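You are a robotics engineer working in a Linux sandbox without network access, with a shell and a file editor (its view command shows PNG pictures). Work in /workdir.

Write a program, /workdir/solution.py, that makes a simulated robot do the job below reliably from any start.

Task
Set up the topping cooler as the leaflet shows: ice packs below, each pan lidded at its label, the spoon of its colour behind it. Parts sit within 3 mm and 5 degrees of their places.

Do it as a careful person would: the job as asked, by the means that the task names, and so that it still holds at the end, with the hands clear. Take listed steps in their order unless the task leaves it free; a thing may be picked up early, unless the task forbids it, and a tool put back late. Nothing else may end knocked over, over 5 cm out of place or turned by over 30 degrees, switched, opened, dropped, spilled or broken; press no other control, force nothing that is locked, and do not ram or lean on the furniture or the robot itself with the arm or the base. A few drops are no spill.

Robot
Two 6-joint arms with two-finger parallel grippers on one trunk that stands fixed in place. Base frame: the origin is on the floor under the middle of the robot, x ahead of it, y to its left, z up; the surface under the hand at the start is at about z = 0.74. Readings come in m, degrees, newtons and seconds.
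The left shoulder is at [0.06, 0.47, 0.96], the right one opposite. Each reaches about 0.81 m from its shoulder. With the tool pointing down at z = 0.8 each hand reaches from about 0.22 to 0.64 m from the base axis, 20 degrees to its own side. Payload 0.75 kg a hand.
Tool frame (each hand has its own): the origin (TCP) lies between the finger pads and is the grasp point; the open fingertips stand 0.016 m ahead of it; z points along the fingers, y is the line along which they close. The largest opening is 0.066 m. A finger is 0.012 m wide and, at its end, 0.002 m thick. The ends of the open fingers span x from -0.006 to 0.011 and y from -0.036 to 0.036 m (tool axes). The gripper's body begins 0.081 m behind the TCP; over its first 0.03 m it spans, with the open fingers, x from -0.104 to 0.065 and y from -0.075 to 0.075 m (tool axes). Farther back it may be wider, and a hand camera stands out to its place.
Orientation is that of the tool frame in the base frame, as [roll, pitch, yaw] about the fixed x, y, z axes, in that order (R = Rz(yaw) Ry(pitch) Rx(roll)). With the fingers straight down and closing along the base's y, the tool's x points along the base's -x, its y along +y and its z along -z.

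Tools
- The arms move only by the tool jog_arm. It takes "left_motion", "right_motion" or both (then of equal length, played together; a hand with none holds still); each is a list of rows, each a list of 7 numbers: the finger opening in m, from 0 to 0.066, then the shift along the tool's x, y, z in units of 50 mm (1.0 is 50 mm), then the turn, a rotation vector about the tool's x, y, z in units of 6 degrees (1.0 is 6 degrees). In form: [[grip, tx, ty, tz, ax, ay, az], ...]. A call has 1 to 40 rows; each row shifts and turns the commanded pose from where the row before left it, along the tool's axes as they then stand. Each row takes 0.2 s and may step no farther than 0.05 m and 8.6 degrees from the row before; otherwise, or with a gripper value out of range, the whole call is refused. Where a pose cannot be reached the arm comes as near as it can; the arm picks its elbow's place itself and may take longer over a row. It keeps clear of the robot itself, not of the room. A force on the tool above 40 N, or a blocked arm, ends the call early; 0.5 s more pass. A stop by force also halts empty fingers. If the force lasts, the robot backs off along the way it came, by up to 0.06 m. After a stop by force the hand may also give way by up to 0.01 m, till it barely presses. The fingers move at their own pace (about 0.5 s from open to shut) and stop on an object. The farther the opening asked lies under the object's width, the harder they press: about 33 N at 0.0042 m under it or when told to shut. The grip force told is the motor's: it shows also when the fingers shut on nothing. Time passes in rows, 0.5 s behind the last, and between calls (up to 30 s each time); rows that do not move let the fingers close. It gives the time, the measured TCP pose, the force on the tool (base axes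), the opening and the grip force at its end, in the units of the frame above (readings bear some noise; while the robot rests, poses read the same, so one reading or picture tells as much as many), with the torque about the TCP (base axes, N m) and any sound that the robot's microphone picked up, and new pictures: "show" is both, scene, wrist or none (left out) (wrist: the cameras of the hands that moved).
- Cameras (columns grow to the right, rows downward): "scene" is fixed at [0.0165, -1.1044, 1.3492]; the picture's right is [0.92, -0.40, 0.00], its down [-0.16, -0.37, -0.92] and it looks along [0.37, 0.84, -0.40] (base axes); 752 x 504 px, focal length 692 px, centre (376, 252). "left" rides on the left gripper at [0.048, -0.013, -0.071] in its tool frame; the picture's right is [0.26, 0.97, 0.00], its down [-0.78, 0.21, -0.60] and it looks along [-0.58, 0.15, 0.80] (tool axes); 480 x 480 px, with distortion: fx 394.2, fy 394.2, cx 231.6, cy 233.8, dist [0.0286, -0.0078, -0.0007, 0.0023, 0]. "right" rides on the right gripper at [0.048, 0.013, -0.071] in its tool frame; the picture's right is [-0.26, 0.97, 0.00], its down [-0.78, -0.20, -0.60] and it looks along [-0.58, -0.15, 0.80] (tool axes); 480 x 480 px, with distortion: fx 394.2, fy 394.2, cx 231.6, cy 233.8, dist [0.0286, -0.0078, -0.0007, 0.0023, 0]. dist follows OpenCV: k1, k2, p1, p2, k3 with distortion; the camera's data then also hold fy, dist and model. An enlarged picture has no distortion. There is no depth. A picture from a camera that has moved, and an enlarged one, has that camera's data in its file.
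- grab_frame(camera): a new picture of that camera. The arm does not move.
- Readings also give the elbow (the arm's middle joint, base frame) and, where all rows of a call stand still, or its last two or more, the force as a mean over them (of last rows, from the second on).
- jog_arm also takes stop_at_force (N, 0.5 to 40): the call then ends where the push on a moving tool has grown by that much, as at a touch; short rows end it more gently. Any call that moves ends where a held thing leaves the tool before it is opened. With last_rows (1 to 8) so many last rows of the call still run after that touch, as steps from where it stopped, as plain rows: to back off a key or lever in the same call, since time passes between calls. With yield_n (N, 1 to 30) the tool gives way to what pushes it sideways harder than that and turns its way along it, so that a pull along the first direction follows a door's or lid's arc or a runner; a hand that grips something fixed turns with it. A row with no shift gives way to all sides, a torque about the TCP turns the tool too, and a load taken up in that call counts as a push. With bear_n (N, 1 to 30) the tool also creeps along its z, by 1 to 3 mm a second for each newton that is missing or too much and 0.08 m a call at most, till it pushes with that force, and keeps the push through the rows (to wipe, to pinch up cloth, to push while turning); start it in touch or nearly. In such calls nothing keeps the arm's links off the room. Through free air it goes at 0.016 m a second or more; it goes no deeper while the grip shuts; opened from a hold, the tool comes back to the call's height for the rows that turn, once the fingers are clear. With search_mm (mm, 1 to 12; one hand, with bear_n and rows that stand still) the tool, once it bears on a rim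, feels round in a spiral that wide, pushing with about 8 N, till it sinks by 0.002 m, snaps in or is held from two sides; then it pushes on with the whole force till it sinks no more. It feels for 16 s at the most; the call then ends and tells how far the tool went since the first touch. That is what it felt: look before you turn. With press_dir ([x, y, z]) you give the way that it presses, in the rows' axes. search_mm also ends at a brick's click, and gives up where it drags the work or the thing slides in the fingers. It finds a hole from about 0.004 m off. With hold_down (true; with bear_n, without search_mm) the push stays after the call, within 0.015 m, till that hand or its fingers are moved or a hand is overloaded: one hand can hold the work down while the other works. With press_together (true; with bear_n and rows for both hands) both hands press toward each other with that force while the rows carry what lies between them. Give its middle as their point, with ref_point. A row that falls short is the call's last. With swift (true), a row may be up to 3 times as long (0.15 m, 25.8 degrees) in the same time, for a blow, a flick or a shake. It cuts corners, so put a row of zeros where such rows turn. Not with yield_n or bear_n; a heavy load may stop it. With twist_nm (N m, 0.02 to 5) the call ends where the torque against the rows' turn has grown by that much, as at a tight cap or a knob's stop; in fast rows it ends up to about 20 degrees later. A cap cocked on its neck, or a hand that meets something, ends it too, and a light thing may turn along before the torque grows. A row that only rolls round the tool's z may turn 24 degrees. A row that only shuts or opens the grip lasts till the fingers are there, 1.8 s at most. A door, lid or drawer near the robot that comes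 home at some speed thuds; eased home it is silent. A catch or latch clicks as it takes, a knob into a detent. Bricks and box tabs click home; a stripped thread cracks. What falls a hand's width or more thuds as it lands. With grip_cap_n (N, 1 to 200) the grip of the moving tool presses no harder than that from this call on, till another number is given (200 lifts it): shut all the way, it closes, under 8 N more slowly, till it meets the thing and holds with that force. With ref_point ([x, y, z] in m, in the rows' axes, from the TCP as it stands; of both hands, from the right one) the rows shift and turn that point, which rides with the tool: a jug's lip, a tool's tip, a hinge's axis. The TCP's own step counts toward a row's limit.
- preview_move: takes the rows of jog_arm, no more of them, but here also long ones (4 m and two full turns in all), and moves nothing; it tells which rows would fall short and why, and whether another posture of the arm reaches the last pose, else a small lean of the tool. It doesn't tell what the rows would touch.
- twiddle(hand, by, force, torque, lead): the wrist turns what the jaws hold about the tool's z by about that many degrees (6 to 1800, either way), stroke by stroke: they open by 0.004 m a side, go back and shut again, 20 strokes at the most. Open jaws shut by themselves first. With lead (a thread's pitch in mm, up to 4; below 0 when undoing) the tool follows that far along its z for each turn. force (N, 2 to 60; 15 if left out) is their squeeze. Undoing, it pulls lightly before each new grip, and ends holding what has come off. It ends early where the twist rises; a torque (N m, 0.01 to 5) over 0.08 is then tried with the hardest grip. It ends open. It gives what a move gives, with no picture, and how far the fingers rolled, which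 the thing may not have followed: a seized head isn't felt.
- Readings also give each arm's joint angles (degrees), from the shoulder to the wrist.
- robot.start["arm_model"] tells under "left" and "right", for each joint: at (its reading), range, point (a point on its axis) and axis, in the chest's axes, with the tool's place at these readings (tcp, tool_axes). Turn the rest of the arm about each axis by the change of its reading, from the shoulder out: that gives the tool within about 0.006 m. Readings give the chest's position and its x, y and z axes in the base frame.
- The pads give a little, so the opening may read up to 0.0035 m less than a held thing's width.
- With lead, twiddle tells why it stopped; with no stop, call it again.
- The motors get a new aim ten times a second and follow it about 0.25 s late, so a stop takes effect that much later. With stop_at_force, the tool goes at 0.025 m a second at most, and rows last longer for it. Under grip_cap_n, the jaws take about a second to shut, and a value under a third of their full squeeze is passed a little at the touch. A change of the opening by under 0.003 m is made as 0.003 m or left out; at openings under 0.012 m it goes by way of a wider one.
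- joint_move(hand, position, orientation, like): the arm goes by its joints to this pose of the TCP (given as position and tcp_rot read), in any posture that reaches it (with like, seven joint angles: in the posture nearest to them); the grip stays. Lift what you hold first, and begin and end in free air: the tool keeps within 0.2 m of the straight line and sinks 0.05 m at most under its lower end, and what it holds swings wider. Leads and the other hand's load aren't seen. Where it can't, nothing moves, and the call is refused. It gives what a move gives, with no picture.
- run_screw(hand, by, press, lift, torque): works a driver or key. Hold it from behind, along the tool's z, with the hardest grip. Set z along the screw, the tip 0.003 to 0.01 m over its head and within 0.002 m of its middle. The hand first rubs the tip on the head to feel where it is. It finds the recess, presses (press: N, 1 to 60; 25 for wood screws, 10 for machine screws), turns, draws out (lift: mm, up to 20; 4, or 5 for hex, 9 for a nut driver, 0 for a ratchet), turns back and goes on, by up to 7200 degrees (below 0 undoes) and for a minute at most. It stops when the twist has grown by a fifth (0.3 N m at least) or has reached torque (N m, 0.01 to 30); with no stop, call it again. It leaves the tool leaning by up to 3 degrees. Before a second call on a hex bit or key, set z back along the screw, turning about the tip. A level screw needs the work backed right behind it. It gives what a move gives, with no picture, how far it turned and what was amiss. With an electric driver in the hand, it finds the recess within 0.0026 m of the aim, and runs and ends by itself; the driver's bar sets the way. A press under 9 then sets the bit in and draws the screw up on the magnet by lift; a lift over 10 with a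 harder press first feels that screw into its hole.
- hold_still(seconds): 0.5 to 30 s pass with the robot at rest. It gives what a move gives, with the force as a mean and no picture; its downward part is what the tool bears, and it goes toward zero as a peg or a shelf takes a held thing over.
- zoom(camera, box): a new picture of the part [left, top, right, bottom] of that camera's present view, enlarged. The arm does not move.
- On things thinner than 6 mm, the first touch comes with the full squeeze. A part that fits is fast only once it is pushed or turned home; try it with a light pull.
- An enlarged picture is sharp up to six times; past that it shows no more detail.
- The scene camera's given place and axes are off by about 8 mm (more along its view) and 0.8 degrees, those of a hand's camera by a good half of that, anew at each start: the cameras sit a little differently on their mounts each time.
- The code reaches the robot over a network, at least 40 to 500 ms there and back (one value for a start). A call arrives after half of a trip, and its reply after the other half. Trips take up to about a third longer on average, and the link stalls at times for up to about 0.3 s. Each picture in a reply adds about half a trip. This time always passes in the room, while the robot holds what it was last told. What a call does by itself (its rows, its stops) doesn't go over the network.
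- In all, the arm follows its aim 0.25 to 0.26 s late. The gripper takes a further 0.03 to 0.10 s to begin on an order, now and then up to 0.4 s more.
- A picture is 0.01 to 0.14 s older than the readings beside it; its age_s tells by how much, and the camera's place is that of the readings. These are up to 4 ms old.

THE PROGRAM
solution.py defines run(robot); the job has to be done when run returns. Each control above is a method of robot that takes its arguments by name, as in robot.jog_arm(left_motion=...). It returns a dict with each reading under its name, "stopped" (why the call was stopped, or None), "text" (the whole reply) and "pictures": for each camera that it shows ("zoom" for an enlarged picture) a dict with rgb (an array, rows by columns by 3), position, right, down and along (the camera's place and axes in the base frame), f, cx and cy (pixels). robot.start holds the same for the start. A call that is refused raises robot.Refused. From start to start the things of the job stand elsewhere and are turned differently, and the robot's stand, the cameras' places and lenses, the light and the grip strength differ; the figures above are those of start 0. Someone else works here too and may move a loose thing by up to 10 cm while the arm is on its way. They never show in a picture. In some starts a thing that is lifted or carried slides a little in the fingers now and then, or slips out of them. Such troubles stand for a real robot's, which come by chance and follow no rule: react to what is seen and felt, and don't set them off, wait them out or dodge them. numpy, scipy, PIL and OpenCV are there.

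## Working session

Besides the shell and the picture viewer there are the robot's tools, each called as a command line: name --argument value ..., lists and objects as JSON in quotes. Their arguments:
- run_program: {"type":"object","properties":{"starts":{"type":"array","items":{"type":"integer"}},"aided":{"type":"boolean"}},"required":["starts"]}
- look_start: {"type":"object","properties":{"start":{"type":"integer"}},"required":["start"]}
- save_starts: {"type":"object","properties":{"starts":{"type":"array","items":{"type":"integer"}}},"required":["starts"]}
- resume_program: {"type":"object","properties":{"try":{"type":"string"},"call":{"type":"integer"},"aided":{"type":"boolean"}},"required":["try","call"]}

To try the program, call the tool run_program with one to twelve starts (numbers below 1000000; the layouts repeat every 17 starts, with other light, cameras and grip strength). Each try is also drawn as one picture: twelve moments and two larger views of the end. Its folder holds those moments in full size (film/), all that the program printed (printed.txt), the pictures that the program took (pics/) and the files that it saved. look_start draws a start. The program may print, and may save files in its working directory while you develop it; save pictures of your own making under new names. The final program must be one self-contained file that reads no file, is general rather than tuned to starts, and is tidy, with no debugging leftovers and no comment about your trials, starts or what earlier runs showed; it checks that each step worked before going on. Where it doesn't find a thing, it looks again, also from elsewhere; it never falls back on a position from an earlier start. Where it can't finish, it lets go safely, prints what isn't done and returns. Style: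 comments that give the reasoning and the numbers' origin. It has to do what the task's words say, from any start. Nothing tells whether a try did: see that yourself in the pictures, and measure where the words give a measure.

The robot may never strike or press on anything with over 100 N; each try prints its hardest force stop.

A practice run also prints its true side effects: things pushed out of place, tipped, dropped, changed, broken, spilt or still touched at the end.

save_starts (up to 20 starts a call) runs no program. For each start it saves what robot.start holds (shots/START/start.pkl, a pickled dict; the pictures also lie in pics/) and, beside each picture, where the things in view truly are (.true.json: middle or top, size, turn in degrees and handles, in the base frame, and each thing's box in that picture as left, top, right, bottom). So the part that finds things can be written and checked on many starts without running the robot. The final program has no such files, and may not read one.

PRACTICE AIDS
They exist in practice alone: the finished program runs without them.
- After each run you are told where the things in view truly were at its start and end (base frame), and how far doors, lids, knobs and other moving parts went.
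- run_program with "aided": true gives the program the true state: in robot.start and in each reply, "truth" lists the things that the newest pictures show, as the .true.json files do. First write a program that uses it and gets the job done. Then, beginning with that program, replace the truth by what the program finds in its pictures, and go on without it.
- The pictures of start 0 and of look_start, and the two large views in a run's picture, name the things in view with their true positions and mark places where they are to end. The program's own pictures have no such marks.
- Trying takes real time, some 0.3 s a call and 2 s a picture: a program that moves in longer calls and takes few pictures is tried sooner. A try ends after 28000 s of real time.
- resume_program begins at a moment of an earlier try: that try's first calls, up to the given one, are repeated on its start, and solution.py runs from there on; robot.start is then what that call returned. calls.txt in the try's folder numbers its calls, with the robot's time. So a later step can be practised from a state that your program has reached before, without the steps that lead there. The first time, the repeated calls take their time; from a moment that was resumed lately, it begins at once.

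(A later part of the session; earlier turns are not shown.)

```bash
cd /workdir && cat src/p3_belief.py src/p4_vision.py src/p5_arm.py
```

```text
# ---------------------------------------------------------------------------- estimation

class Unknown:
    """Six estimated numbers: a pose (corrected in its own axes) or six joint angles."""

    def __init__(self, value, index):
        self.value, self.index = value, index

    def plus(self, d):
        return self.value + d if self.value.ndim == 1 else self.value @ twist(d)


class Belief:
    """A Kalman filter over the arms' errors, the cameras' mounts and the things' poses."""

    # What is left of a picture's pose when all else is right: the readings' own unsteadiness.
    JITTER = np.diag(sigmas(0.12, 0.04) ** 2)

    def __init__(self):
        self.cov, self.unknowns = np.zeros((0, 0)), []

    def new(self, value, sigma):
        unknown = Unknown(value, np.arange(6) + len(self.cov))
        self.cov = block_diag(self.cov, np.diag(np.square(sigma)))
        self.unknowns.append(unknown)
        return unknown

    def forget(self, unknown, sigma, about=np.eye(4), keep=0.0):
        """Let an unknown change by sigma, keeping that share of what is known of it.

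        For a pose, sigma holds in the axes and about the origin of the frame 'about'.
        """
        R, p = about[:3, :3], about[:3, 3]
        A = np.block([[R, np.cross(p, R.T).T], [np.zeros((3, 3)), R]])
        self.cov[unknown.index] *= keep
        self.cov[:, unknown.index] *= keep
        self.cov[np.ix_(unknown.index, unknown.index)] += A @ np.diag(np.square(sigma)) @ A.T

    def snapshot(self):
        return self.cov.copy(), [(unknown, unknown.value) for unknown in self.unknowns]

    def restore(self, snapshot):
        self.cov, self.unknowns = snapshot[0].copy(), [unknown for unknown, _ in snapshot[1]]
        for unknown, value in snapshot[1]:
            unknown.value = value

    def linearise(self, model, unknowns):
        """The pose that model() gives, and how it changes with everything estimated."""
        M, J = model(), np.zeros((6, len(self.cov)))
        back = inv(M)
        for unknown in unknowns:
            saved = unknown.value
            for column, d in zip(unknown.index, np.eye(6) * 1e-5):
                unknown.value = unknown.plus(d)
                D = back @ model()
                J[:, column] = np.array([*D[:3, 3], D[2, 1], D[0, 2], D[1, 0]]) / 1e-5
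                unknown.value = saved
        return M, J

    def expect(self, model, unknowns):
        M, J = self.linearise(model, unknowns)
        return M, J @ self.cov @ J.T + self.JITTER

    def fuse(self, model, unknowns, found, information):
        """Take in a fit.  It has weighed the expectation already, so the state is moved onto it."""
        saved = [u.value for u in self.unknowns]
        step = np.zeros(len(self.cov))
        for _ in range(3):
            M, J = self.linearise(model, unknowns)
            PJ = self.cov @ J.T
            C = J @ PJ + self.JITTER
            step = PJ @ np.linalg.solve(C, between(M, found) + J @ step)
            for unknown, value in zip(self.unknowns, saved):
                unknown.value = value
                unknown.value = unknown.plus(step[unknown.index])
        self.cov -= PJ @ np.linalg.solve(np.eye(6) + information @ C, information) @ PJ.T
        self.cov = (self.cov + self.cov.T) / 2


# ---------------------------------------------------------------------------- pictures

Samples = namedtuple('Samples', 'edge point pixel normal tint')
Fit = namedtuple('Fit', 'pose information support count')


def camera_pose(picture):
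    u, _, v = np.linalg.svd(np.c_[picture['right'], picture['down'], picture['along']])
    return pose(picture['position'], u @ v)


class View:
    """An undistorted picture, with the camera's name and both arms' readings at its time."""

    def __init__(self, picture, camera, readings):
        self.camera, self.readings = camera, readings
        self.depth = self.classes = None        # worked out when first needed
        rgb, self.f = picture['rgb'], picture['f']
        self.centre = np.array([picture['cx'], picture['cy']]) - 0.5    # given from the pixel's corner
        self.size = np.array(rgb.shape[1::-1])
        if 'dist' in picture:
            ideal = np.array([[self.f, 0, self.centre[0]], [0, self.f, self.centre[1]], [0, 0, 1]])
            lens = ideal.copy()
            lens[1, 1] = picture.get('fy', self.f)
            maps = cv2.initUndistortRectifyMap(lens, np.array(picture['dist'], float), None, ideal,
                                               rgb.shape[1::-1], cv2.CV_32FC1)
            rgb = cv2.remap(rgb, *maps, cv2.INTER_CUBIC, borderMode=cv2.BORDER_REPLICATE)
        self.image = cv2.GaussianBlur(rgb.astype(np.float32), (0, 0), 0.7)
        # Most of any picture is plain surface, so the median slope is that of the grain.
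        slope = np.linalg.norm(self.image[::3, 2:] - self.image[::3, :-2], axis=2) / 2
        self.grain = max(float(np.median(slope)), 0.6)

    def project(self, points):
        """Pixels of points that are given in the camera's axes."""
        return points[..., :2] / np.maximum(points[..., 2:], 1e-3) * self.f + self.centre

    def colours(self, pixels, image=None):
        pixels = pixels.astype(np.float32)
        return cv2.remap(self.image if image is None else image, pixels[..., 0], pixels[..., 1],
                         cv2.INTER_LINEAR, borderMode=cv2.BORDER_REPLICATE)

    def inside(self, points, border=4):
        pixel = self.project(points)
        return (points[..., 2] > 0.02) & (pixel > border).all(-1) & (pixel < self.size - 1 - border).all(-1)


def edge_samples(shape, view, M, visible, spacing=7):
    """Points every few pixels along the edges that should show when the shape is at M in the camera."""
    eye = inv(M)[:3, 3]
    sight = unit(eye - (shape.a + shape.b) / 2)
    face, side = (sight * shape.face).sum(1), (sight * shape.side).sum(1)
    outline, crease = (face > 0) != (side > 0), (face > 0.1) & (side > 0.1)
    shows = np.select([shape.show == 'mark', shape.show == 'outline', shape.show == 'crease'],
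                      [face > 0.15, outline, crease], outline | crease)
    length = np.linalg.norm(view.project(apply(M, shape.a)) - view.project(apply(M, shape.b)), axis=1)
    counts = np.where(shows, np.clip(length / spacing, 1, 80), 0).astype(int)
    edge = np.repeat(np.arange(len(counts)), counts)
    t = np.concatenate([(np.arange(n) + 0.5) / max(n, 1) for n in counts])
    run = (shape.b - shape.a)[edge]
    point = shape.a[edge] + run * t[:, None]
    # Outward, as the camera sees it: a rounded edge shows one radius that way from its axis.
    outward = unit(np.cross(run, eye - point))
    flat = ((shape.show == 'mark') | ~outline)[:, None]
    outward *= np.sign((outward * np.where(flat, shape.side, shape.face + shape.side)[edge]).sum(1))[:, None]
    point = point + outward * shape.radius[edge, None]
    keep = view.inside(apply(M, point)) & ~behind_boxes(point, eye, shape.boxes, -shape.roundness)
    keep[keep] = visible(apply(M, point[keep]))
    edge, point, run, outward = edge[keep], point[keep], run[keep], outward[keep]
    pixel = view.project(apply(M, point))
    normal = unit(view.project(apply(M, point + unit(run) * MM)) - pixel)[:, ::-1] * (-1, 1)
    normal *= np.sign(((view.project(apply(M, point + outward * MM)) - pixel) * normal).sum(1))[:, None]
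    return Samples(edge, point, pixel, normal, shape.tint[edge])


def edge_jacobian(view, M, samples):
    """How far each sample moves across its edge, in pixels, as the shape shifts and turns."""
    p, n = apply(M, samples.point), samples.normal
    g = (np.c_[n, -(n * p[:, :2]).sum(1) / p[:, 2]] * view.f / p[:, 2:]) @ M[:3, :3]
    return np.c_[g, np.cross(samples.point, g)]


def edge_peaks(view, samples, reach):
    """For each sample and each pixel within reach across its edge: how sure an edge is there
    (0 to 1), and its exact offset."""
    steps = np.arange(-reach - 2, reach + 3)
    line = samples.pixel[:, None] + steps[:, None] * samples.normal[:, None]
    along = (samples.normal[:, ::-1] * (1, -1))[:, None]
    profile = sum(view.colours(line + k * along) for k in (-2, 0, 2)) / 3
    drop = (profile[:, :-2] - profile[:, 2:]) / 2
    slope = np.where(samples.tint.any(1)[:, None], np.maximum((drop * samples.tint[:, None]).sum(2), 0),
                     np.linalg.norm(drop, axis=2))
    before, here, after = slope[:, :-2], slope[:, 1:-1], slope[:, 2:]
    excess = np.maximum(here - 1.3 * view.grain, 0) * ((here >= before) & (here > after))
    exact = steps[2:-2] + np.clip((before - after) / 2 / np.minimum(before - 2 * here + after, -1e-6), -1, 1)
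    return excess / (excess + 3 + 2 * view.grain), exact


def search_edges(shape, view, M, cov, visible):
    """The pose within the expected scatter at which most of the shape's edges meet edges.

    Parts have parallel edges a few mm apart, which trap a plain descent.  So a crowd of guesses
    climbs on the edge evidence, first smeared widely, then ever less.
    """
    samples = edge_samples(shape, view, M, visible, spacing=11)
    if len(samples.edge) < 8:
        return M, 0
    J = edge_jacobian(view, M, samples)
    scatter = np.sqrt(np.einsum('ij,jk,ik->i', J, cov, J).mean())
    if scatter < 0.9:
        return M, 0
    reach = int(min(4 * scatter + 4, 130))
    evidence = edge_peaks(view, samples, reach)[0].astype(np.float32)
    weight = np.bincount(samples.edge)[samples.edge] ** -0.5       # short edges count too
    weight /= weight.sum()
    rng, precision = np.random.default_rng(0), np.linalg.inv(cov)
    crowd = rng.standard_normal((1200, 6)) @ np.linalg.cholesky(cov).T * rng.uniform(0.3, 1.5, (1200, 1))
    for smear in np.geomspace(max(scatter / 3, 1.3), 1.2, 4):
        field = evidence.copy()
        for k in range(1, min(int(2.5 * smear) + 1, reach)):
            faded = evidence * np.exp(-0.5 * (k / smear) ** 2)
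            field[:, k:] = np.maximum(field[:, k:], faded[:, :-k])
            field[:, :-k] = np.maximum(field[:, :-k], faded[:, k:])
        field[:, [0, -1]] = 0

        def score(guesses):
            column = np.clip(guesses @ J.T + reach + 0.5, 0, 2 * reach).astype(int)
            unlikely = np.einsum('ij,jk,ik->i', guesses, precision, guesses)
            return field[np.arange(len(J)), column] @ weight - 0.002 * unlikely

        stride = np.linalg.cholesky(np.linalg.inv(precision * 4 + (J.T * weight) @ J / smear ** 2))
        scores = score(crowd)
        for _ in range(6):
            trial = crowd + rng.standard_normal(crowd.shape) @ stride.T * rng.uniform(0.1, 0.9, (len(crowd), 1))
            trial_scores = score(trial)
            crowd = np.where((trial_scores > scores)[:, None], trial, crowd)
            scores = np.maximum(scores, trial_scores)
        best = np.argsort(-scores)[:len(crowd) // 3]
        crowd = np.tile(crowd[best], (2, 1))
    return M @ twist(crowd[0]), np.abs(J @ crowd[0]).max()


def fit_edges(shape, view, expected, cov, visible):
    """Fit a shape's pose in the camera to the picture; None if too little of it shows."""
    M, moved = search_edges(shape, view, expected, cov, visible)
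    if moved > 15:      # the search is linear in the pose, so a long way needs a second go
        M = search_edges(shape, view, M, cov / 6, visible)[0]
    precision = np.linalg.inv(cov)
    for reach in (4, 3, 2):
        samples = edge_samples(shape, view, M, visible)
        if len(samples.edge) < 12:
            return None
        evidence, exact = edge_peaks(view, samples, reach)
        pick = np.arange(len(evidence)), (evidence * np.exp(-(exact / reach) ** 2)).argmax(1)
        sure, offset = evidence[pick], exact[pick]
        # An edge is good to 0.3 pixel and its drawing to 0.15 mm, for all its samples alike: it
        # tells a place and a direction, however long it is.
        noise = np.hypot(0.3, 0.15 * MM * view.f / apply(M, samples.point)[:, 2])
        count = np.bincount(samples.edge)[samples.edge]
        J, start, d = edge_jacobian(view, M, samples), between(expected, M), np.zeros(6)
        for _ in range(4):
            miss = offset - J @ d
            weight = sure * 2 / np.maximum(count, 4) / (noise ** 2 + miss ** 2)
            information = (J.T * weight) @ J
            d = np.linalg.solve(information + precision, J.T @ (weight * offset) - precision @ start)
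        M = M @ twist(d)
    support = np.average(sure * (np.abs(miss) < 0.6 + noise), weights=count ** -0.5)
    return Fit(M, information, float(support), len(miss))


# ---------------------------------------------------------------------------- one arm

Reading = namedtuple('Reading', 'joints opening')


class Arm:
    """Kinematics, body and control of one arm.

    Joints: waist, shoulder, elbow, forearm roll, wrist pitch, wrist roll.  'Read' angles are what
    the motors tell; true angles add an offset that is fixed for a start and a small sway that
    changes as the arm moves.
    """

    UPPER, FORE, HAND = np.array([0.05955, 0, 0.3]), 0.3, 0.2       # link lengths of the arm model
    # The joints' ranges less a reserve for their lag.  The elbow is straight at 11 degrees; under
    # 30 the height of the hand can no longer be controlled to a few mm.
    LOW = np.array([-170, -98, 30, -170, -100, -170]) * DEG
    HIGH = np.array([170, 68.5, 170, 170, 122, 170]) * DEG
    OFFSET = np.array([0.7, 0.8, 0.8, 3.5, 3.5, 4.0]) * DEG
    SWAY = np.array([0.06, 0.08, 0.1, 0.17, 0.17, 0.17]) * DEG

    def __init__(self, robot, belief, name):
        self.robot, self.belief, self.name = robot, belief, name
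        self.side = 1 if name == 'left' else -1
        self.shoulder = np.array([0.06, 0.47 * self.side, 0.96])
        self.offset = belief.new(np.zeros(6), self.OFFSET)
        self.sway = belief.new(np.zeros(6), self.SWAY)
        self.joints, self.skins = None, {}
        self.note(robot.start)
        # The camera's given place on the hand, and its true one, which is off most along the view.
        self.given_mount = inv(self.read_pose(robot.start)) @ camera_pose(robot.start['pictures'][name])
        self.mount = belief.new(self.given_mount, sigmas(np.array([3, 3, 6]), 0.45))
        self.command, self.synced = self.fk(self.joints), False
        self.grip = OPEN
        self.sense, self.anchor, self.bias = np.zeros(6), self.true_joints(), np.zeros(6)
        self.load = None

    # ---- geometry

    def frames(self, q):
        """Poses of the upper arm, the forearm and the tool."""
        upper = pose(self.shoulder, rot_z(q[0]) @ rot_y(q[1]))
        fore = upper @ pose(self.UPPER, rot_y(q[2]))
        R = fore[:3, :3] @ rot_z(q[3]) @ rot_y(q[4]) @ rot_z(q[5])
        return upper, fore, pose(fore[:3, 3] + fore[:3, 2] * self.FORE + R[:, 2] * self.HAND, R)

    def fk(self, q):
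        return self.frames(q)[2]

    def wrist(self, T):
        """The wrist's place, from the shoulder."""
        return T[:3, 3] - self.HAND * T[:3, 2] - self.shoulder

    def ik(self, T, bend):
        """Joint angles with the wrist bent down (1) or up (-1); None beyond the reach."""
        w, upper = self.wrist(T), np.linalg.norm(self.UPPER)
        d = np.linalg.norm(w)
        if not 0.05 < d < upper + self.FORE - 1e-4:
            return None
        waist, rise = np.arctan2(w[1], w[0]), np.arcsin(w[2] / d)
        at_shoulder = np.arccos((upper ** 2 + d * d - self.FORE ** 2) / (2 * upper * d))
        at_wrist = np.arccos((self.FORE ** 2 + d * d - upper ** 2) / (2 * self.FORE * d))
        shoulder = np.arctan2(self.UPPER[2], self.UPPER[0]) - rise - at_shoulder
        forearm = np.pi / 2 - rise + at_wrist
        M = (rot_z(waist) @ rot_y(forearm)).T @ T[:3, :3] * 1.0
        return np.array([waist, shoulder, forearm - shoulder, np.arctan2(bend * M[1, 2], bend * M[0, 2]),
                         bend * np.arccos(np.clip(M[2, 2], -1, 1)), np.arctan2(bend * M[2, 1], -bend * M[2, 0])])

    def allowed(self, q):
        read = q - self.offset.value
        return bool((read > self.LOW).all() and (read < self.HIGH).all())

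    def reach(self, T, bend):
        """Joint angles for working at T, or None.  A nearly straight wrist makes the rolls whirl."""
        q = self.ik(T, bend)
        return q if q is not None and self.allowed(q) and abs(q[4] - self.offset.value[4]) > 14 * DEG else None

    def finger_blocks(self, opening):
        blocks = [[[[finger_point(side, opening, depth, across, outer) for depth in span] for across in (-1, 1)]
                   for outer in (False, True)] for side in (-1, 1) for span in ((0, 14), (14, 46), (46, 70))]
        return list(np.array(blocks) * MM)

    def hand_blocks(self, opening):
        """Fingers, their carriages, the rail and its plate, the camera, the motor, the bracket
        opposite the camera, and the wrist."""
        half, y = opening / MM / 2, -13 * self.side
        boxes = [((-24, half + 4, -76), (28, half + 23, -46)), ((-24, -half - 23, -76), (28, -half - 4, -46)),
                 ((-16, -76, -101), (24, 76, -76)), ((-30, -76, -102), (36, 76, -96)),
                 ((24, y - 13, -97), (67, y + 13, -69)), ((-30, -36, -150), (36, 36, -102)),
                 ((-108, -23, -145), (-30, 23, -99)), ((-30, -36, -225), (30, 36, -150))]
        return self.finger_blocks(opening) + [corners(*box) * MM for box in boxes]

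    UPPER_BLOCK = corners((-40, -45, -30), (75, 45, 330)) * MM
    FORE_BLOCK = corners((-33, -38, -30), (33, 38, 310)) * MM
    FORE_SKIN = skin(FORE_BLOCK, 22 * MM)

    def blocks(self, q, opening):
        upper, fore, tool = self.frames(q)
        return ([apply(tool, b) for b in self.hand_blocks(opening)]
                + [apply(fore, self.FORE_BLOCK), apply(upper, self.UPPER_BLOCK)])

    def body(self, q, opening):
        """Points on hand and forearm, and the margin that each needs: none at the fingertips,
        whose place is known best, and up to 5 mm farther back."""
        key = round(opening / MM)
        if key not in self.skins:
            spacing = [8] * 6 + [14] * 6 + [20] * 2
            points = np.concatenate([skin(b, s * MM) for b, s in zip(self.hand_blocks(key * MM), spacing)])
            margin = np.r_[np.clip((4 * MM - points[:, 2]) * 0.05, 0, 5 * MM), np.full(len(self.FORE_SKIN), 5 * MM)]
            self.skins[key] = points, margin
        points, margin = self.skins[key]
        _, fore, tool = self.frames(q)
        return np.r_[apply(tool, points), apply(fore, self.FORE_SKIN)], margin

    # ---- readings

    def read_pose(self, reply):
        R = Rotation.from_euler('xyz', reply[self.name + '_tcp_rot'], degrees=True).as_matrix()
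        return pose(reply[self.name + '_position'], R)

    def note(self, reply):
        mirror = np.array([-self.side, 1, 1, -self.side, 1, -self.side])
        rough = np.array(reply[self.name + '_joint angles'])[[0, 1, 3, 4, 5, 6]] * mirror * DEG
        self.note_pose(self.read_pose(reply), rough)
        self.opening = reply[self.name + '_gripper_width']

    def note_pose(self, T, rough):
        """The joint readings come in steps of 0.1 degree, a mm at the tool; the pose is finer."""
        fine = self.ik(T, np.sign(rough[4]))
        joints = fine if fine is not None and np.abs(fine - rough).max() < 2.5 * DEG else rough
        if self.joints is not None:
            self.unsettle(np.exp(-np.linalg.norm(joints - self.joints) / (40 * DEG)))
        self.joints = joints

    def unsettle(self, keep):
        self.sway.value = self.sway.value * keep
        self.belief.forget(self.sway, self.SWAY * np.sqrt(1 - keep ** 2), keep=keep)

    def true_joints(self, read=None):
        return (self.joints if read is None else read) + self.offset.value + self.sway.value

    def tool(self, read=None):
        return self.fk(self.true_joints(read))

    def bend(self):
        return 1 if self.true_joints()[4] >= 0 else -1

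    # ---- control

    def lag(self, q):
        """How far each joint's command must lead the joint.

        A joint sticks within a band that widens and sinks with the weight it carries, so the
        lead depends on the way it last had to turn.  What this misses is learnt as the bias.
        """
        turned = np.abs(q - self.anchor) > 0.05 * DEG
        self.sense = np.where(turned, np.sign(q - self.anchor), self.sense)
        self.anchor = np.where(turned, q, self.anchor)
        _, fore, tool = self.frames(q)
        out = rot_z(q[0])[:, 0]
        elbow, wrist = (fore[:3, 3] - self.shoulder) @ out, self.wrist(tool) @ out
        hand = 0.063 * tool[:3, 2] @ out
        weight = np.array([0, 0.75 * elbow + 1.05 * wrist + hand, 1.05 * (wrist - elbow) + hand, 0, 0, 0])   # kg m
        band = np.array([0.27, 0, 0, 0.17, 0.12, 0.4]) + np.array([0, 1.17, 1.3, 0, 0, 0]) * np.abs(weight)
        return (self.sense * band - 1.88 * weight) * DEG + self.bias

    def rows_to(self, aim):
        """Rows from the present command to a new one, within a row's limits of 0.05 m and 8.6 degrees."""
        step = between(self.command, aim)
        n = int(max(np.linalg.norm(step[:3]) / 0.045, np.linalg.norm(step[3:]) / (8 * DEG))) + 1
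        self.command = aim
        return [[self.grip, *(rot(step[3:] * k / n).T @ step[:3] / n / 0.05), *(step[3:] / n / (6 * DEG))]
                for k in range(n)]

    def rows_along(self, path):
        error = self.offset.value + self.sway.value
        return [row for q in path for row in self.rows_to(self.fk(q - error + self.lag(q)))]

    def learn(self, goal):
        """Correct the bias by what is missing at the goal; the wrist joints mostly scatter."""
        missing = np.clip(goal - self.true_joints(), -1.5 * DEG, 1.5 * DEG)
        self.bias = np.clip(self.bias + missing * (0.7, 0.7, 0.7, 0.4, 0.4, 0.5), -3 * DEG, 3 * DEG)
```

```bash
cd /workdir && cat src/p6_world.py src/p7_search.py
```

```text
# ---------------------------------------------------------------------------- the robot in its room

# The share of a thing's edges that has to be borne out; chance gives about 0.15, a true fit over 0.4.
SUPPORT = {'cooler': 0.3, 'leaflet': 0.25, 'frame': 0.35, 'stand': 0.35, 'lid': 0.3, 'ice pack': 0.27,
           'pan': 0.28, 'spoon': 0.3}


class Thing:
    """A thing on the counter.  Its estimated pose is in the base frame, or in its holder's tool frame."""

    def __init__(self, kind, colour, estimate):
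        self.kind, self.colour, self.estimate = kind, colour, estimate
        self.shape, self.holder = SHAPES[kind], None
        self.name = f'{colour} {kind}' if colour else kind

    def pose(self, readings=None):
        if self.holder is None:
            return self.estimate.value
        return self.holder.tool(readings and readings[self.holder.name].joints) @ self.estimate.value

    def unknowns(self):
        return [self.estimate] + ([self.holder.offset, self.holder.sway] if self.holder else [])


class World:
    """Both arms, the three cameras and the things: looking, clearance and moving."""

    # The arms' pedestals.
    FIXED = np.array([[[-0.08, y - 0.1, 0.7], [0.17, y + 0.1, 0.9]] for y in (-0.47, 0.47)])

    def __init__(self, robot):
        self.robot, self.belief = robot, Belief()
        self.arms = {name: Arm(robot, self.belief, name) for name in ('left', 'right')}
        self.scene_picture = robot.start['pictures']['scene']
        self.scene = self.belief.new(camera_pose(self.scene_picture), sigmas(np.array([8, 8, 14]), 0.8))
        self.things = []
        self.counter_colour = dict.fromkeys(('scene', 'left', 'right'), np.log([170.0, 155, 130]))
        self.ceiling = 0.91     # till the things are found, all under this height counts as taken

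    def other(self, arm):
        return self.arms['right' if arm.name == 'left' else 'left']

    def add(self, kind, colour, T, sigma):
        self.things.append(Thing(kind, colour, self.belief.new(T, sigma)))
        return self.things[-1]

    # ---- looking

    def readings(self):
        return {name: Reading(arm.joints, arm.opening) for name, arm in self.arms.items()}

    def camera(self, name, readings=None):
        if name == 'scene':
            return self.scene.value
        arm = self.arms[name]
        return arm.tool(readings and readings[name].joints) @ arm.mount.value

    def picture(self, camera, centre=None, width=None):
        """A new picture; with centre and width, of that part of the room, enlarged."""
        lens = self.robot.start['pictures'][camera]
        full, reply = np.array(lens['rgb'].shape[1::-1]), None
        if centre is not None:
            p = apply(inv(self.camera(camera)), centre)
            half = full / 2 * max(lens['f'] * width / max(p[2], 0.02) / full[1], 1 / 6)
            if half[1] < 0.42 * full[1]:
                middle = np.clip(p[:2] / p[2] * lens['f'] + (lens['cx'], lens['cy']), half, full - half)
                reply = self.robot.zoom(camera=camera, box=[int(v) for v in (*(middle - half), *(middle + half))])
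        picture = reply['pictures']['zoom'] if reply else self.robot.grab_frame(camera=camera)['pictures'][camera]
        if camera in self.arms:     # an arm creeps after a move; the picture tells where it is now
            arm = self.arms[camera]
            arm.note_pose(camera_pose(picture) @ inv(arm.given_mount), arm.joints)
        return View(picture, camera, self.readings())

    def robot_depth(self, view):
        """For each pixel, how far away the robot's own body blocks the view."""
        if view.depth is not None:
            return view.depth
        back = inv(self.camera(view.camera, view.readings))
        depth = np.full(view.size[::-1], 9.0, np.float32)
        for name, arm in self.arms.items():
            joints, opening = view.readings[name]
            if name == view.camera:
                blocks = [apply(arm.tool(joints), b) for b in arm.finger_blocks(opening)]
            else:
                blocks = arm.blocks(arm.true_joints(joints), opening)
                blocks.append(corners(*self.FIXED[int(arm.side > 0)]))
            for block in blocks:
                points = apply(back, block).reshape(8, 3)
                if points[:, 2].min() < 0.01 < points[:, 2].max():
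                    points = apply(back, skin(block, 10 * MM))
                points = points[points[:, 2] > 0.01]
                if len(points) > 2:
                    hull = cv2.convexHull(np.clip(view.project(points), -9000, 9000).astype(np.int32))
                    layer = np.full_like(depth, 9.0)
                    cv2.fillConvexPoly(layer, hull, float(points[:, 2].min()))
                    np.minimum(depth, layer, out=depth)
        view.depth = cv2.erode(depth, np.ones((13, 13), np.uint8))
        return view.depth

    def visibility(self, view, thing=None):
        """A test for points (in the camera's axes): are they clear of the robot and the other things?"""
        depth, camera = self.robot_depth(view), self.camera(view.camera, view.readings)
        others = [(t.shape.boxes, inv(t.pose(view.readings)) @ camera) for t in self.things
                  if t is not thing and t.kind != 'leaflet']

        def visible(points):
            pixel = np.clip(view.project(points), 0, view.size - 1).astype(int)
            free = depth[pixel[:, 1], pixel[:, 0]] > points[:, 2]
            # Things rest on each other, so a sight line starts 3 mm in front of its point.
            start = points - unit(points) * 3 * MM
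            for boxes, T in others:
                free &= ~behind_boxes(apply(T, start), T[:3, 3], boxes, 0.3 * MM)
            return free
        return visible

    def relation(self, view, thing):
        """The thing's pose in the camera as a function, and the unknowns it depends on."""
        arm = self.arms.get(view.camera)
        unknowns = thing.unknowns() + ([arm.offset, arm.sway, arm.mount] if arm else [self.scene])
        return (lambda: inv(self.camera(view.camera, view.readings)) @ thing.pose(view.readings),
                list(dict.fromkeys(unknowns)))

    def take_in(self, view, thing, fit):
        self.belief.fuse(*self.relation(view, thing), fit.pose, fit.information)

    def fit(self, view, thing, learn=False):
        """Fit a thing where it is expected; with learn, a fit that holds goes into the estimate."""
        expected, cov = self.belief.expect(*self.relation(view, thing))
        fit = fit_edges(thing.shape, view, expected, cov, self.visibility(view, thing))
        if learn and fit and fit.support > SUPPORT[thing.kind]:
            self.take_in(view, thing, fit)
        return fit

    # ---- clearance

    def obstacles(self, ignore=(), extra=()):
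        """(shape, inverse pose) of the things that stand about; extra adds (shape, pose) pairs."""
        standing = [(t.shape, t.pose()) for t in self.things if t.holder is None and t not in ignore]
        return [(shape, inv(T)) for shape, T in [*standing, *extra]]

    def distances(self, points, obstacles, limit=0.04, floor=True):
        """Each point's distance from the obstacles and (with floor) the counter, up to the limit."""
        gap = np.minimum(points[:, 2] - (self.ceiling if floor else 0), limit)
        for shape, back in obstacles:
            local = points @ back[:3, :3].T + back[:3, 3]
            near = (np.abs(local - shape.middle) < shape.bounds[1] - shape.middle + limit).all(1)
            if near.any():
                gap[near] = np.minimum(gap[near], box_distance(local[near], shape.boxes))
        near = points[:, 0] < 0.17 + limit
        gap[near] = np.minimum(gap[near], box_distance(points[near], self.FIXED))
        return gap

    def keep_off(self, arm, postures=None):
        """A search tree of an arm's body, now or in those postures, for the other arm to keep off."""
        postures = [arm.true_joints()] if postures is None else postures
        points = [arm.body(q, OPEN)[0][::3] for q in postures]
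        if arm.load:
            points += [apply(arm.fk(q) @ arm.load.estimate.value, arm.load.shape.skin) for q in postures]
        return cKDTree(np.concatenate(points))

    def room(self, arm, q, obstacles, neighbour):
        """Free room round an arm and its load.  Between the arms 20 mm count as none."""
        points, margin = arm.body(q, arm.opening)
        if arm.load:
            carried = apply(arm.fk(q) @ arm.load.estimate.value, arm.load.shape.skin)
            points, margin = np.r_[points, carried], np.r_[margin, np.zeros(len(carried))]
        apart = neighbour.query(points[::3], distance_upper_bound=0.07)[0].min() - 0.02
        return min((self.distances(points, obstacles) - margin).min(), apart)

    # ---- moving

    def jog(self, arm, rows, **options):
        """Play rows.  A stop drops the command, which then has to be set anew in free air."""
        for first in range(0, len(rows), 40):
            motion = [[float(v) for v in row] for row in rows[first:first + 40]]
            reply = self.robot.jog_arm(**{arm.name + '_motion': motion}, **options)
            for each in self.arms.values():
                each.note(reply)
            if reply['stopped']:
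                arm.command, arm.synced = arm.fk(arm.joints), False
                arm.anchor = arm.true_joints()
                raise Trouble(f"the {arm.name} arm was stopped: {reply['stopped']}")
        return reply

    def follow(self, arm, path, learn=True, rest=1):
        """Go through joint postures, one a row, and rest for some rows at the last."""
        self.jog(arm, arm.rows_along(list(path) + [path[-1]] * rest))
        if learn:
            arm.learn(path[-1])

    def set_fingers(self, arm, opening, **options):
        arm.grip = float(np.clip(opening, 0, OPEN))
        self.jog(arm, arm.rows_to(arm.command) * 2, **options)

    def synchronise(self, arm):
        """Rows are relative to a command that is never told; a joint move sets it to a known one."""
        aim = arm.fk(arm.joints + arm.lag(arm.true_joints()) - arm.bias)
        turn = Rotation.from_matrix(aim[:3, :3]).as_euler('xyz', degrees=True)
        try:
            reply = self.robot.joint_move(hand=arm.name, position=aim[:3, 3].tolist(), orientation=turn.tolist())
        except self.robot.Refused:
            return
        arm.note(reply)
        arm.command, arm.synced, arm.bias = aim, True, np.zeros(6)

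    @staticmethod
    def glide(arm, q0, q1, step=0.02):
        """Postures from q0 to q1, all joints turning evenly."""
        far = np.linalg.norm(arm.fk(q0)[:3, 3] - arm.fk(q1)[:3, 3])
        n = int(max(far / step, np.linalg.norm(q1 - q0) / (6 * DEG))) + 1
        path = list(np.linspace(q0, q1, n + 1)[1:])
        return path

    @staticmethod
    def line(arm, q0, q1, step=0.02):
        """Postures from q0 to q1 with the wrist on a straight line and the hand turning evenly,
        so that a level load stays level; None if the joints cannot do that."""
        A, B = arm.fk(q0), arm.fk(q1)
        turn = rotvec(B[:3, :3] @ A[:3, :3].T)
        w0, w1 = arm.wrist(A), arm.wrist(B)
        for way in (turn, turn - 2 * np.pi * unit(turn)):
            far = max(np.linalg.norm(w1 - w0), np.linalg.norm(B[:3, 3] - A[:3, 3]))
            n = int(max(far / step, np.linalg.norm(way) / (5 * DEG), np.abs(q1 - q0).max() / (5 * DEG))) + 1
            path = [q0]
            for t in np.arange(1, n + 1) / n:
                R = rot(way * t) @ A[:3, :3]
                q = arm.ik(pose(arm.shoulder + w0 + (w1 - w0) * t + arm.HAND * R[:, 2], R), np.sign(q0[4]))
                if q is None or np.abs(q - path[-1]).max() > 25 * DEG or np.abs(q[[3, 5]]).max() > 176 * DEG:
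                    break
                path.append(q)
            else:
                if np.abs(path[-1] - q1).max() < DEG:
                    return path[1:]
        return None

    def route(self, arm, goal, start=None, obstacles=None):
        """A clear path to a posture: the lowest of straight, up and over, or round by the front."""
        start = arm.true_joints() if start is None else start
        obstacles = self.obstacles() if obstacles is None else obstacles
        neighbour = self.keep_off(self.other(arm))
        ends = [(arm.fk(q), self.room(arm, q, obstacles, neighbour)) for q in (start, goal)]

        def clear(q):
            # The arm strays by up to 15 mm on the way; near the ends it is slow and may be closer.
            here = arm.fk(q)[:3, 3]
            needed = min(0.018, *[gap - 1.5 * MM + 0.12 * np.linalg.norm(here - T[:3, 3]) for T, gap in ends])
            return self.room(arm, q, obstacles, neighbour) > needed

        def raised(q, height, back):
            T = arm.fk(q)
            w = arm.wrist(T) + UP * max(height - T[2, 3], 0)
            level = np.linalg.norm(w[:2])
            fits = np.sqrt(max(max(0.585, np.linalg.norm(arm.wrist(T))) ** 2 - w[2] ** 2, 0.01))
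            w[:2] *= max(min(level - back, fits), min(level, 0.25)) / level
            return arm.ik(shifted(T, w - arm.wrist(T)), np.sign(q[4]))

        low, high = sorted(T[2, 3] for T, _ in ends)
        heights = [high + h for h in (0, 0.025, 0.05, 0.08, 0.12, 0.17, 0.24)]
        options = sorted(itertools.product([low] + heights, (0, 0.07, 0.15, 0.25), (0, 0.07, 0.15, 0.25)),
                         key=lambda o: 3 * o[0] + o[1] + o[2])
        join = self.line if arm.load else self.glide
        for height, back0, back1 in options:
            stops = [start, raised(start, height, 0), raised(start, height, back0),
                     raised(goal, height, back1), raised(goal, height, 0), goal]
            if any(q is None for q in stops):
                continue
            legs = [join(arm, a, b) for a, b in zip(stops, stops[1:]) if np.abs(a - b).max() > 0.01 * DEG]
            if any(leg is None for leg in legs):
                continue
            path = [q for leg in legs for q in leg + leg[-1:]] or [goal]    # a pause keeps a corner sharp
            if all(clear(q) for k in (0, 2, 1, 3) for q in path[k::4]):
                return path
        return None

    def try_travel(self, arm, goal):
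        path = self.route(arm, goal)
        if path is not None:
            self.follow(arm, path)
            if np.abs(arm.true_joints() - goal).max() > 8 * DEG:
                raise Trouble(f'the {arm.name} arm came to another posture than planned')
        return path is not None

    def travel(self, arm, goal):
        if not self.try_travel(arm, goal):
            raise Trouble(f'no clear way for the {arm.name} arm')

    def home(self, arm):
        """Park an arm high at its own side, where it neither hides nor hinders anything."""
        self.travel(arm, arm.ik(pose((0.31, 0.42 * arm.side, 1.05), lean(0, 0)), 1))
        if not arm.synced:
            self.synchronise(arm)

    @staticmethod
    def aim(arm, target, heading, tilt, distance):
        """The tool pose from which the hand camera sees the target between the fingers."""
        R, mount = lean(heading, tilt), arm.mount.value
        sight = R @ mount[:3, :3] @ unit((0, -0.1, 1))
        return pose(np.asarray(target) - sight * distance - R @ mount[:3, 3], R)


# ---------------------------------------------------------------------------- finding things

COLOURS = ('red', 'blue', 'brown')
LYING = pose((-65 * MM, 0, 5 * MM), rot_y(np.pi / 2))       # a spoon on its back, from its spot on the counter
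# For each kind: its colour class (None: its own colour) and the mean height of what has that colour, mm.
LOOKS = {'cooler': ('dark', 36), 'leaflet': ('pale', 3), 'frame': ('pale', 10), 'stand': ('pale', 30),
         'lid': ('pale', 9), 'ice pack': ('cyan', 12), 'pan': (None, 48), 'spoon': (None, 6)}
CELL = 3 * MM
MAP = np.stack(np.meshgrid(np.arange(0.19, 0.96, CELL), np.arange(-0.66, 0.66, CELL), [TABLE]), -1)[:, :, 0]


def colour_classes(world, view):
    """Masks of the picture's colours.  They are taken relative to the counter's beige, which
    cancels exposure and colour cast; white and grey things are then 0.15 to 0.4 less warm."""
    if view.classes is None:
        spots = apply(inv(world.camera(view.camera, view.readings)), MAP[::3, ::3].reshape(-1, 3))
        seen = np.log(view.colours(view.project(spots)[None])[0] + 8)[view.inside(spots)]
        warm, red = seen[:, 0] - seen[:, 2], seen[:, 0] - seen[:, 1]
        beige = seen[(warm > 0.13) & (warm < 0.55) & (red < 0.75 * warm) & (seen.mean(1) > np.log(85))]
        if len(beige) > 60:
            world.counter_colour[view.camera] = np.median(beige, 0)
        r, g, b = np.moveaxis(np.log(np.maximum(view.image, 0) + 8) - world.counter_colour[view.camera], 2, 0)
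        light, warm, red = (r + g + b) / 3, r - b, r - g
        grey = (warm < -0.13) & (warm > -0.43)
        cyan = (warm < -0.43) & (red < 0.5 * warm) & (light > -0.7)
        view.classes = {'bare': (np.abs(warm) < 0.11) & (np.abs(red) < 0.05) & (light > -0.7),
                        'pale': grey & (light > -0.5), 'dark': grey & (light < -0.25), 'cyan': cyan,
                        'blue': (warm < -0.43) & ~cyan, 'red': red > 0.45,
                        'brown': (red > 0.06) & (red < 0.45) & (light < -0.25)}
    return view.classes


def colour_at(world, views, points, thing=None):
    """For each colour class, its share among the sightings of these points; None if there are few."""
    votes = []
    for view in views:
        p = apply(inv(world.camera(view.camera, view.readings)), points)
        p = p[view.inside(p)]
        u, v = view.project(p[world.visibility(view, thing)(p)]).round().astype(int).T
        votes.append([mask[v, u] for mask in colour_classes(world, view).values()])
    votes = np.concatenate(votes, 1)
    return dict(zip(views[0].classes, votes.mean(1))) if votes.shape[1] > len(points) / 4 else None


def colour_map(world, views, thing):
    """A plan of the counter: 1 where the thing's colour shows, -1 where another does, 0 where
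    the robot or a known thing is in the way."""
    name, height = LOOKS[thing.kind]
    total, count = np.zeros((2, *MAP.shape[:2]), np.float32)
    for view in views:
        back = inv(world.camera(view.camera, view.readings))
        free = (world.robot_depth(view) > 8).astype(np.float32)
        for other in world.things:
            for box in other.shape.boxes if other is not thing else ():
                points = apply(back @ other.pose(view.readings), corners(*box)).reshape(8, 3)
                if points[:, 2].min() > 0.01:
                    cv2.fillConvexPoly(free, cv2.convexHull(view.project(points).round().astype(np.int32)), 0)
        points = apply(back, MAP + UP * height * MM)
        pixel = view.project(points)
        # A view counts by how steeply it looks down, which is how true its plan is.
        weight = view.inside(points) * view.colours(pixel, free) * (unit(points) @ back[:3, 2]) ** 4
        total += weight * view.colours(pixel, colour_classes(world, view)[name or thing.colour] * np.float32(2) - 1)
        count += weight
    return total / np.maximum(count, 0.02)


def candidates(world, views, thing, count):
    """The poses on the counter at which the thing's footprint fits its colour best."""
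    plan = colour_map(world, views, thing)
    rest = LYING if thing.kind == 'spoon' else np.eye(4)
    boxes = thing.shape.boxes
    if thing.kind == 'leaflet':     # only its foot lies in the counter's plane
        boxes = [np.array([boxes[0, 0], boxes[0, 1] * (-0.7, 1, 1)])]
    # The cooler and the leaflet face the robot; the parts but the spoons look the same from both ends.
    span = {'cooler': 40, 'leaflet': 40, 'spoon': 180}.get(thing.kind, 90)
    yaws, half = np.arange(-span, span, 5) * DEG, int(thing.shape.size / 2 / CELL) + 7
    scores = []
    for yaw in yaws:
        inner = np.zeros((2 * half + 1, 2 * half + 1), np.float32)
        for box in boxes:
            outline = apply(pose(rotation=rot_z(yaw)) @ rest, corners(*box)).reshape(8, 3)[:, :2] / CELL + half
            cv2.fillConvexPoly(inner, cv2.convexHull((outline * 8).round().astype(np.int32)), 1, shift=3)
        ring = cv2.dilate(inner, cv2.getStructuringElement(cv2.MORPH_ELLIPSE, (11, 11))) - inner
        scores.append(cv2.filter2D(plan, -1, inner / inner.sum() - 0.7 * ring / ring.sum(),
                                   borderType=cv2.BORDER_CONSTANT))
    best, turn = np.max(scores, 0), np.argmax(scores, 0)
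    found = []
    least = max(0.6, 0.7 * best.max())      # a perfect match gives 1.7, a plain area of the colour 0.3
    while len(found) < count and best.max() > least:
        cell = np.unravel_index(best.argmax(), best.shape)
        found.append((float(best[cell]), on_table(*MAP[cell][:2], yaws[turn[cell]]) @ rest))
        best[np.linalg.norm(MAP - MAP[cell], axis=2) < 0.045] = 0
    return found


def standing(mm, degrees):
    """The doubt about a thing that rests on the counter, whose height and level are known well."""
    return sigmas(np.array([mm, mm, 1.2]), np.array([0.2, 0.2, degrees]))


def trespasses(world, thing):
    """Does the thing, as now estimated, lie deep inside another?  Then the fit has slid onto that one."""
    middle = apply(thing.pose(), thing.shape.boxes.mean(1))
    return any((box_distance(apply(back, middle), shape.boxes) < -1.5 * MM).mean() > 0.3
               for shape, back in world.obstacles([thing]))


def locate(world, views, thing, guesses):
    """Try (pose, doubt) guesses for a thing against the pictures' edges, and keep the best one.

    False, with nothing changed, if none is borne out.
    """
    before, best, outcome = world.belief.snapshot(), SUPPORT[thing.kind] + 0.05, None
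    for T, doubt in guesses:
        thing.estimate.value = T
        # Doubts are given in level axes, also for a spoon that lies.
        world.belief.forget(thing.estimate, doubt, pose(rotation=T[:3, :3].T))
        fits = [(world.fit(view, thing), view) for view in views]
        fits = sorted([f for f in fits if f[0]], key=lambda f: -f[0].support * f[0].count)
        if fits:
            world.take_in(fits[0][1], thing, fits[0][0])
            # The other views are now judged strictly, against what the first one has found.
            again = [fits[0][0]] + [world.fit(view, thing, learn=True) for _, view in fits[1:4]]
            counts, supports = np.array([(f.count, f.support) for f in again if f]).T
            score = counts @ supports / (counts.sum() + 5)
            log('   ', thing.name, T[:3, 3].round(3), round(score, 2), counts, supports.round(2))
            if score > best and not trespasses(world, thing):
                best, outcome = score, world.belief.snapshot()
        world.belief.restore(before)
    world.belief.restore(outcome or before)
    return outcome is not None


def search(world, views, thing):
    """Find a thing anywhere on the counter."""
    found = candidates(world, views, thing, 5 if thing.kind == 'stand' else 3)
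    log('  ', thing.name, [round(score, 2) for score, _ in found])
    doubt = standing(15, 4) if thing.kind in ('cooler', 'leaflet') else standing(6, 5)
    return locate(world, views, thing, [(T, doubt) for _, T in found])


# ---------------------------------------------------------------------------- the first look round

# Places (m), headings and tilts (degrees) of the left hand that together show its half of the counter.
SURVEY = ((0.30, 0.38, 1.08, -5, -8), (0.47, 0.34, 1.03, -10, -8), (0.36, 0.16, 1.02, -25, -10),
          (0.28, 0.18, 1.05, 5, -14))


def look_round(world, arm, shift=0.0):
    """Pictures of an arm's half of the counter; shift moves all viewpoints outward."""
    views = []
    for x, y, z, heading, tilt in SURVEY:
        turn = lean((heading + 200 * shift) * arm.side * DEG, tilt * DEG)
        q = arm.reach(pose((x - shift / 2, (y + shift) * arm.side, z), turn), 1)
        if q is not None and world.try_travel(arm, q):
            views.append(world.picture(arm.name))
    return views


def calibrate_mount(world, arm, views):
    """Find the camera's true place on the hand from the fingers' outlines.  In the mean of several
    pictures the room blurs away, also where it is as dark as the fingers."""
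    mean = copy.copy(views[0])
    mean.image = np.mean([view.image for view in views], 0)
    relation = (lambda: inv(arm.mount.value)), [arm.mount]
    fit = fit_edges(draw_fingers(mean.readings[arm.name].opening), mean, *world.belief.expect(*relation),
                    lambda points: np.ones(len(points), bool))
    if fit is None or fit.support < 0.5:
        raise Trouble(f'the {arm.name} fingers do not show in their camera')
    world.belief.fuse(*relation, fit.pose, fit.information)


def look_at_cooler(world, arm, cooler, count=6):
    """Pictures of the cooler from postures as unlike as can be, so that each joint's offset shows."""
    obstacles, neighbour = world.obstacles(), world.keep_off(world.other(arm))
    options = []
    for heading, tilt, distance in itertools.product(range(0, 360, 15), range(-60, 61, 10), (0.27, 0.34)):
        T = world.aim(arm, cooler.pose()[:3, 3] + UP * 0.05, heading * DEG, tilt * DEG, distance)
        q = arm.reach(T, 1)
        if (q is not None and (T @ arm.mount.value)[2, 2] < -0.5 and abs(q[3]) < 120 * DEG
                and abs(q[5]) < 150 * DEG and world.room(arm, q, obstacles, neighbour) > 0.02):
            options.append(q)
    chosen, views = [arm.true_joints()], []
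    for _ in range(min(count, len(options))):
        chosen.append(max(options, key=lambda q: np.linalg.norm((q - chosen) * (2, 2, 2, 1, 1.5, 0.7), axis=1).min()))
    for q in sorted(chosen[1:], key=lambda q: q[5]):
        if world.try_travel(arm, q):
            views.append(world.picture(arm.name))
    return views


def calibrate_arms(world, cooler, views, ignorant):
    """Find the joints' offsets from all pictures of the cooler.

    A first fit, made with degrees of doubt, may settle on the wrong one of two close edges.  So
    there are three rounds, each from the last one's result with less doubt, the best fits first.
    """
    unknowns = [cooler.estimate] + [arm.offset for arm in world.arms.values()]
    doubts = [standing(15, 3), Arm.OFFSET, Arm.OFFSET]
    for share in (1, 0.4, 0.2):
        values = [unknown.value for unknown in unknowns]
        world.belief.restore(ignorant)
        for unknown, value, doubt in zip(unknowns, values, doubts):
            unknown.value = value
            world.belief.forget(unknown, np.maximum(doubt * share, np.minimum(doubt, standing(2, 0.5))))
        cooler.estimate.value = on_table(*values[0][:2, 3], yaw_of(values[0]))
        for view in views:
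            view.depth = None
        fits = [(world.fit(view, cooler), view) for view in views]
        supports = []
        for _, view in sorted([f for f in fits if f[0] and f[0].count > 100], key=lambda f: -f[0].support):
            for arm in world.arms.values():
                arm.unsettle(0)
            fit = world.fit(view, cooler, learn=True)
            supports.append(fit.support if fit else 0)
        log('  calibration', np.round(supports, 2), *[(arm.offset.value / DEG).round(2) for arm in world.arms.values()])
    for arm in world.arms.values():
        arm.unsettle(0)
    if len(supports) < 6 or np.median(supports) < SUPPORT['cooler'] + 0.08:
        raise Trouble('the pictures of the cooler do not agree, so the arms cannot be calibrated')
```

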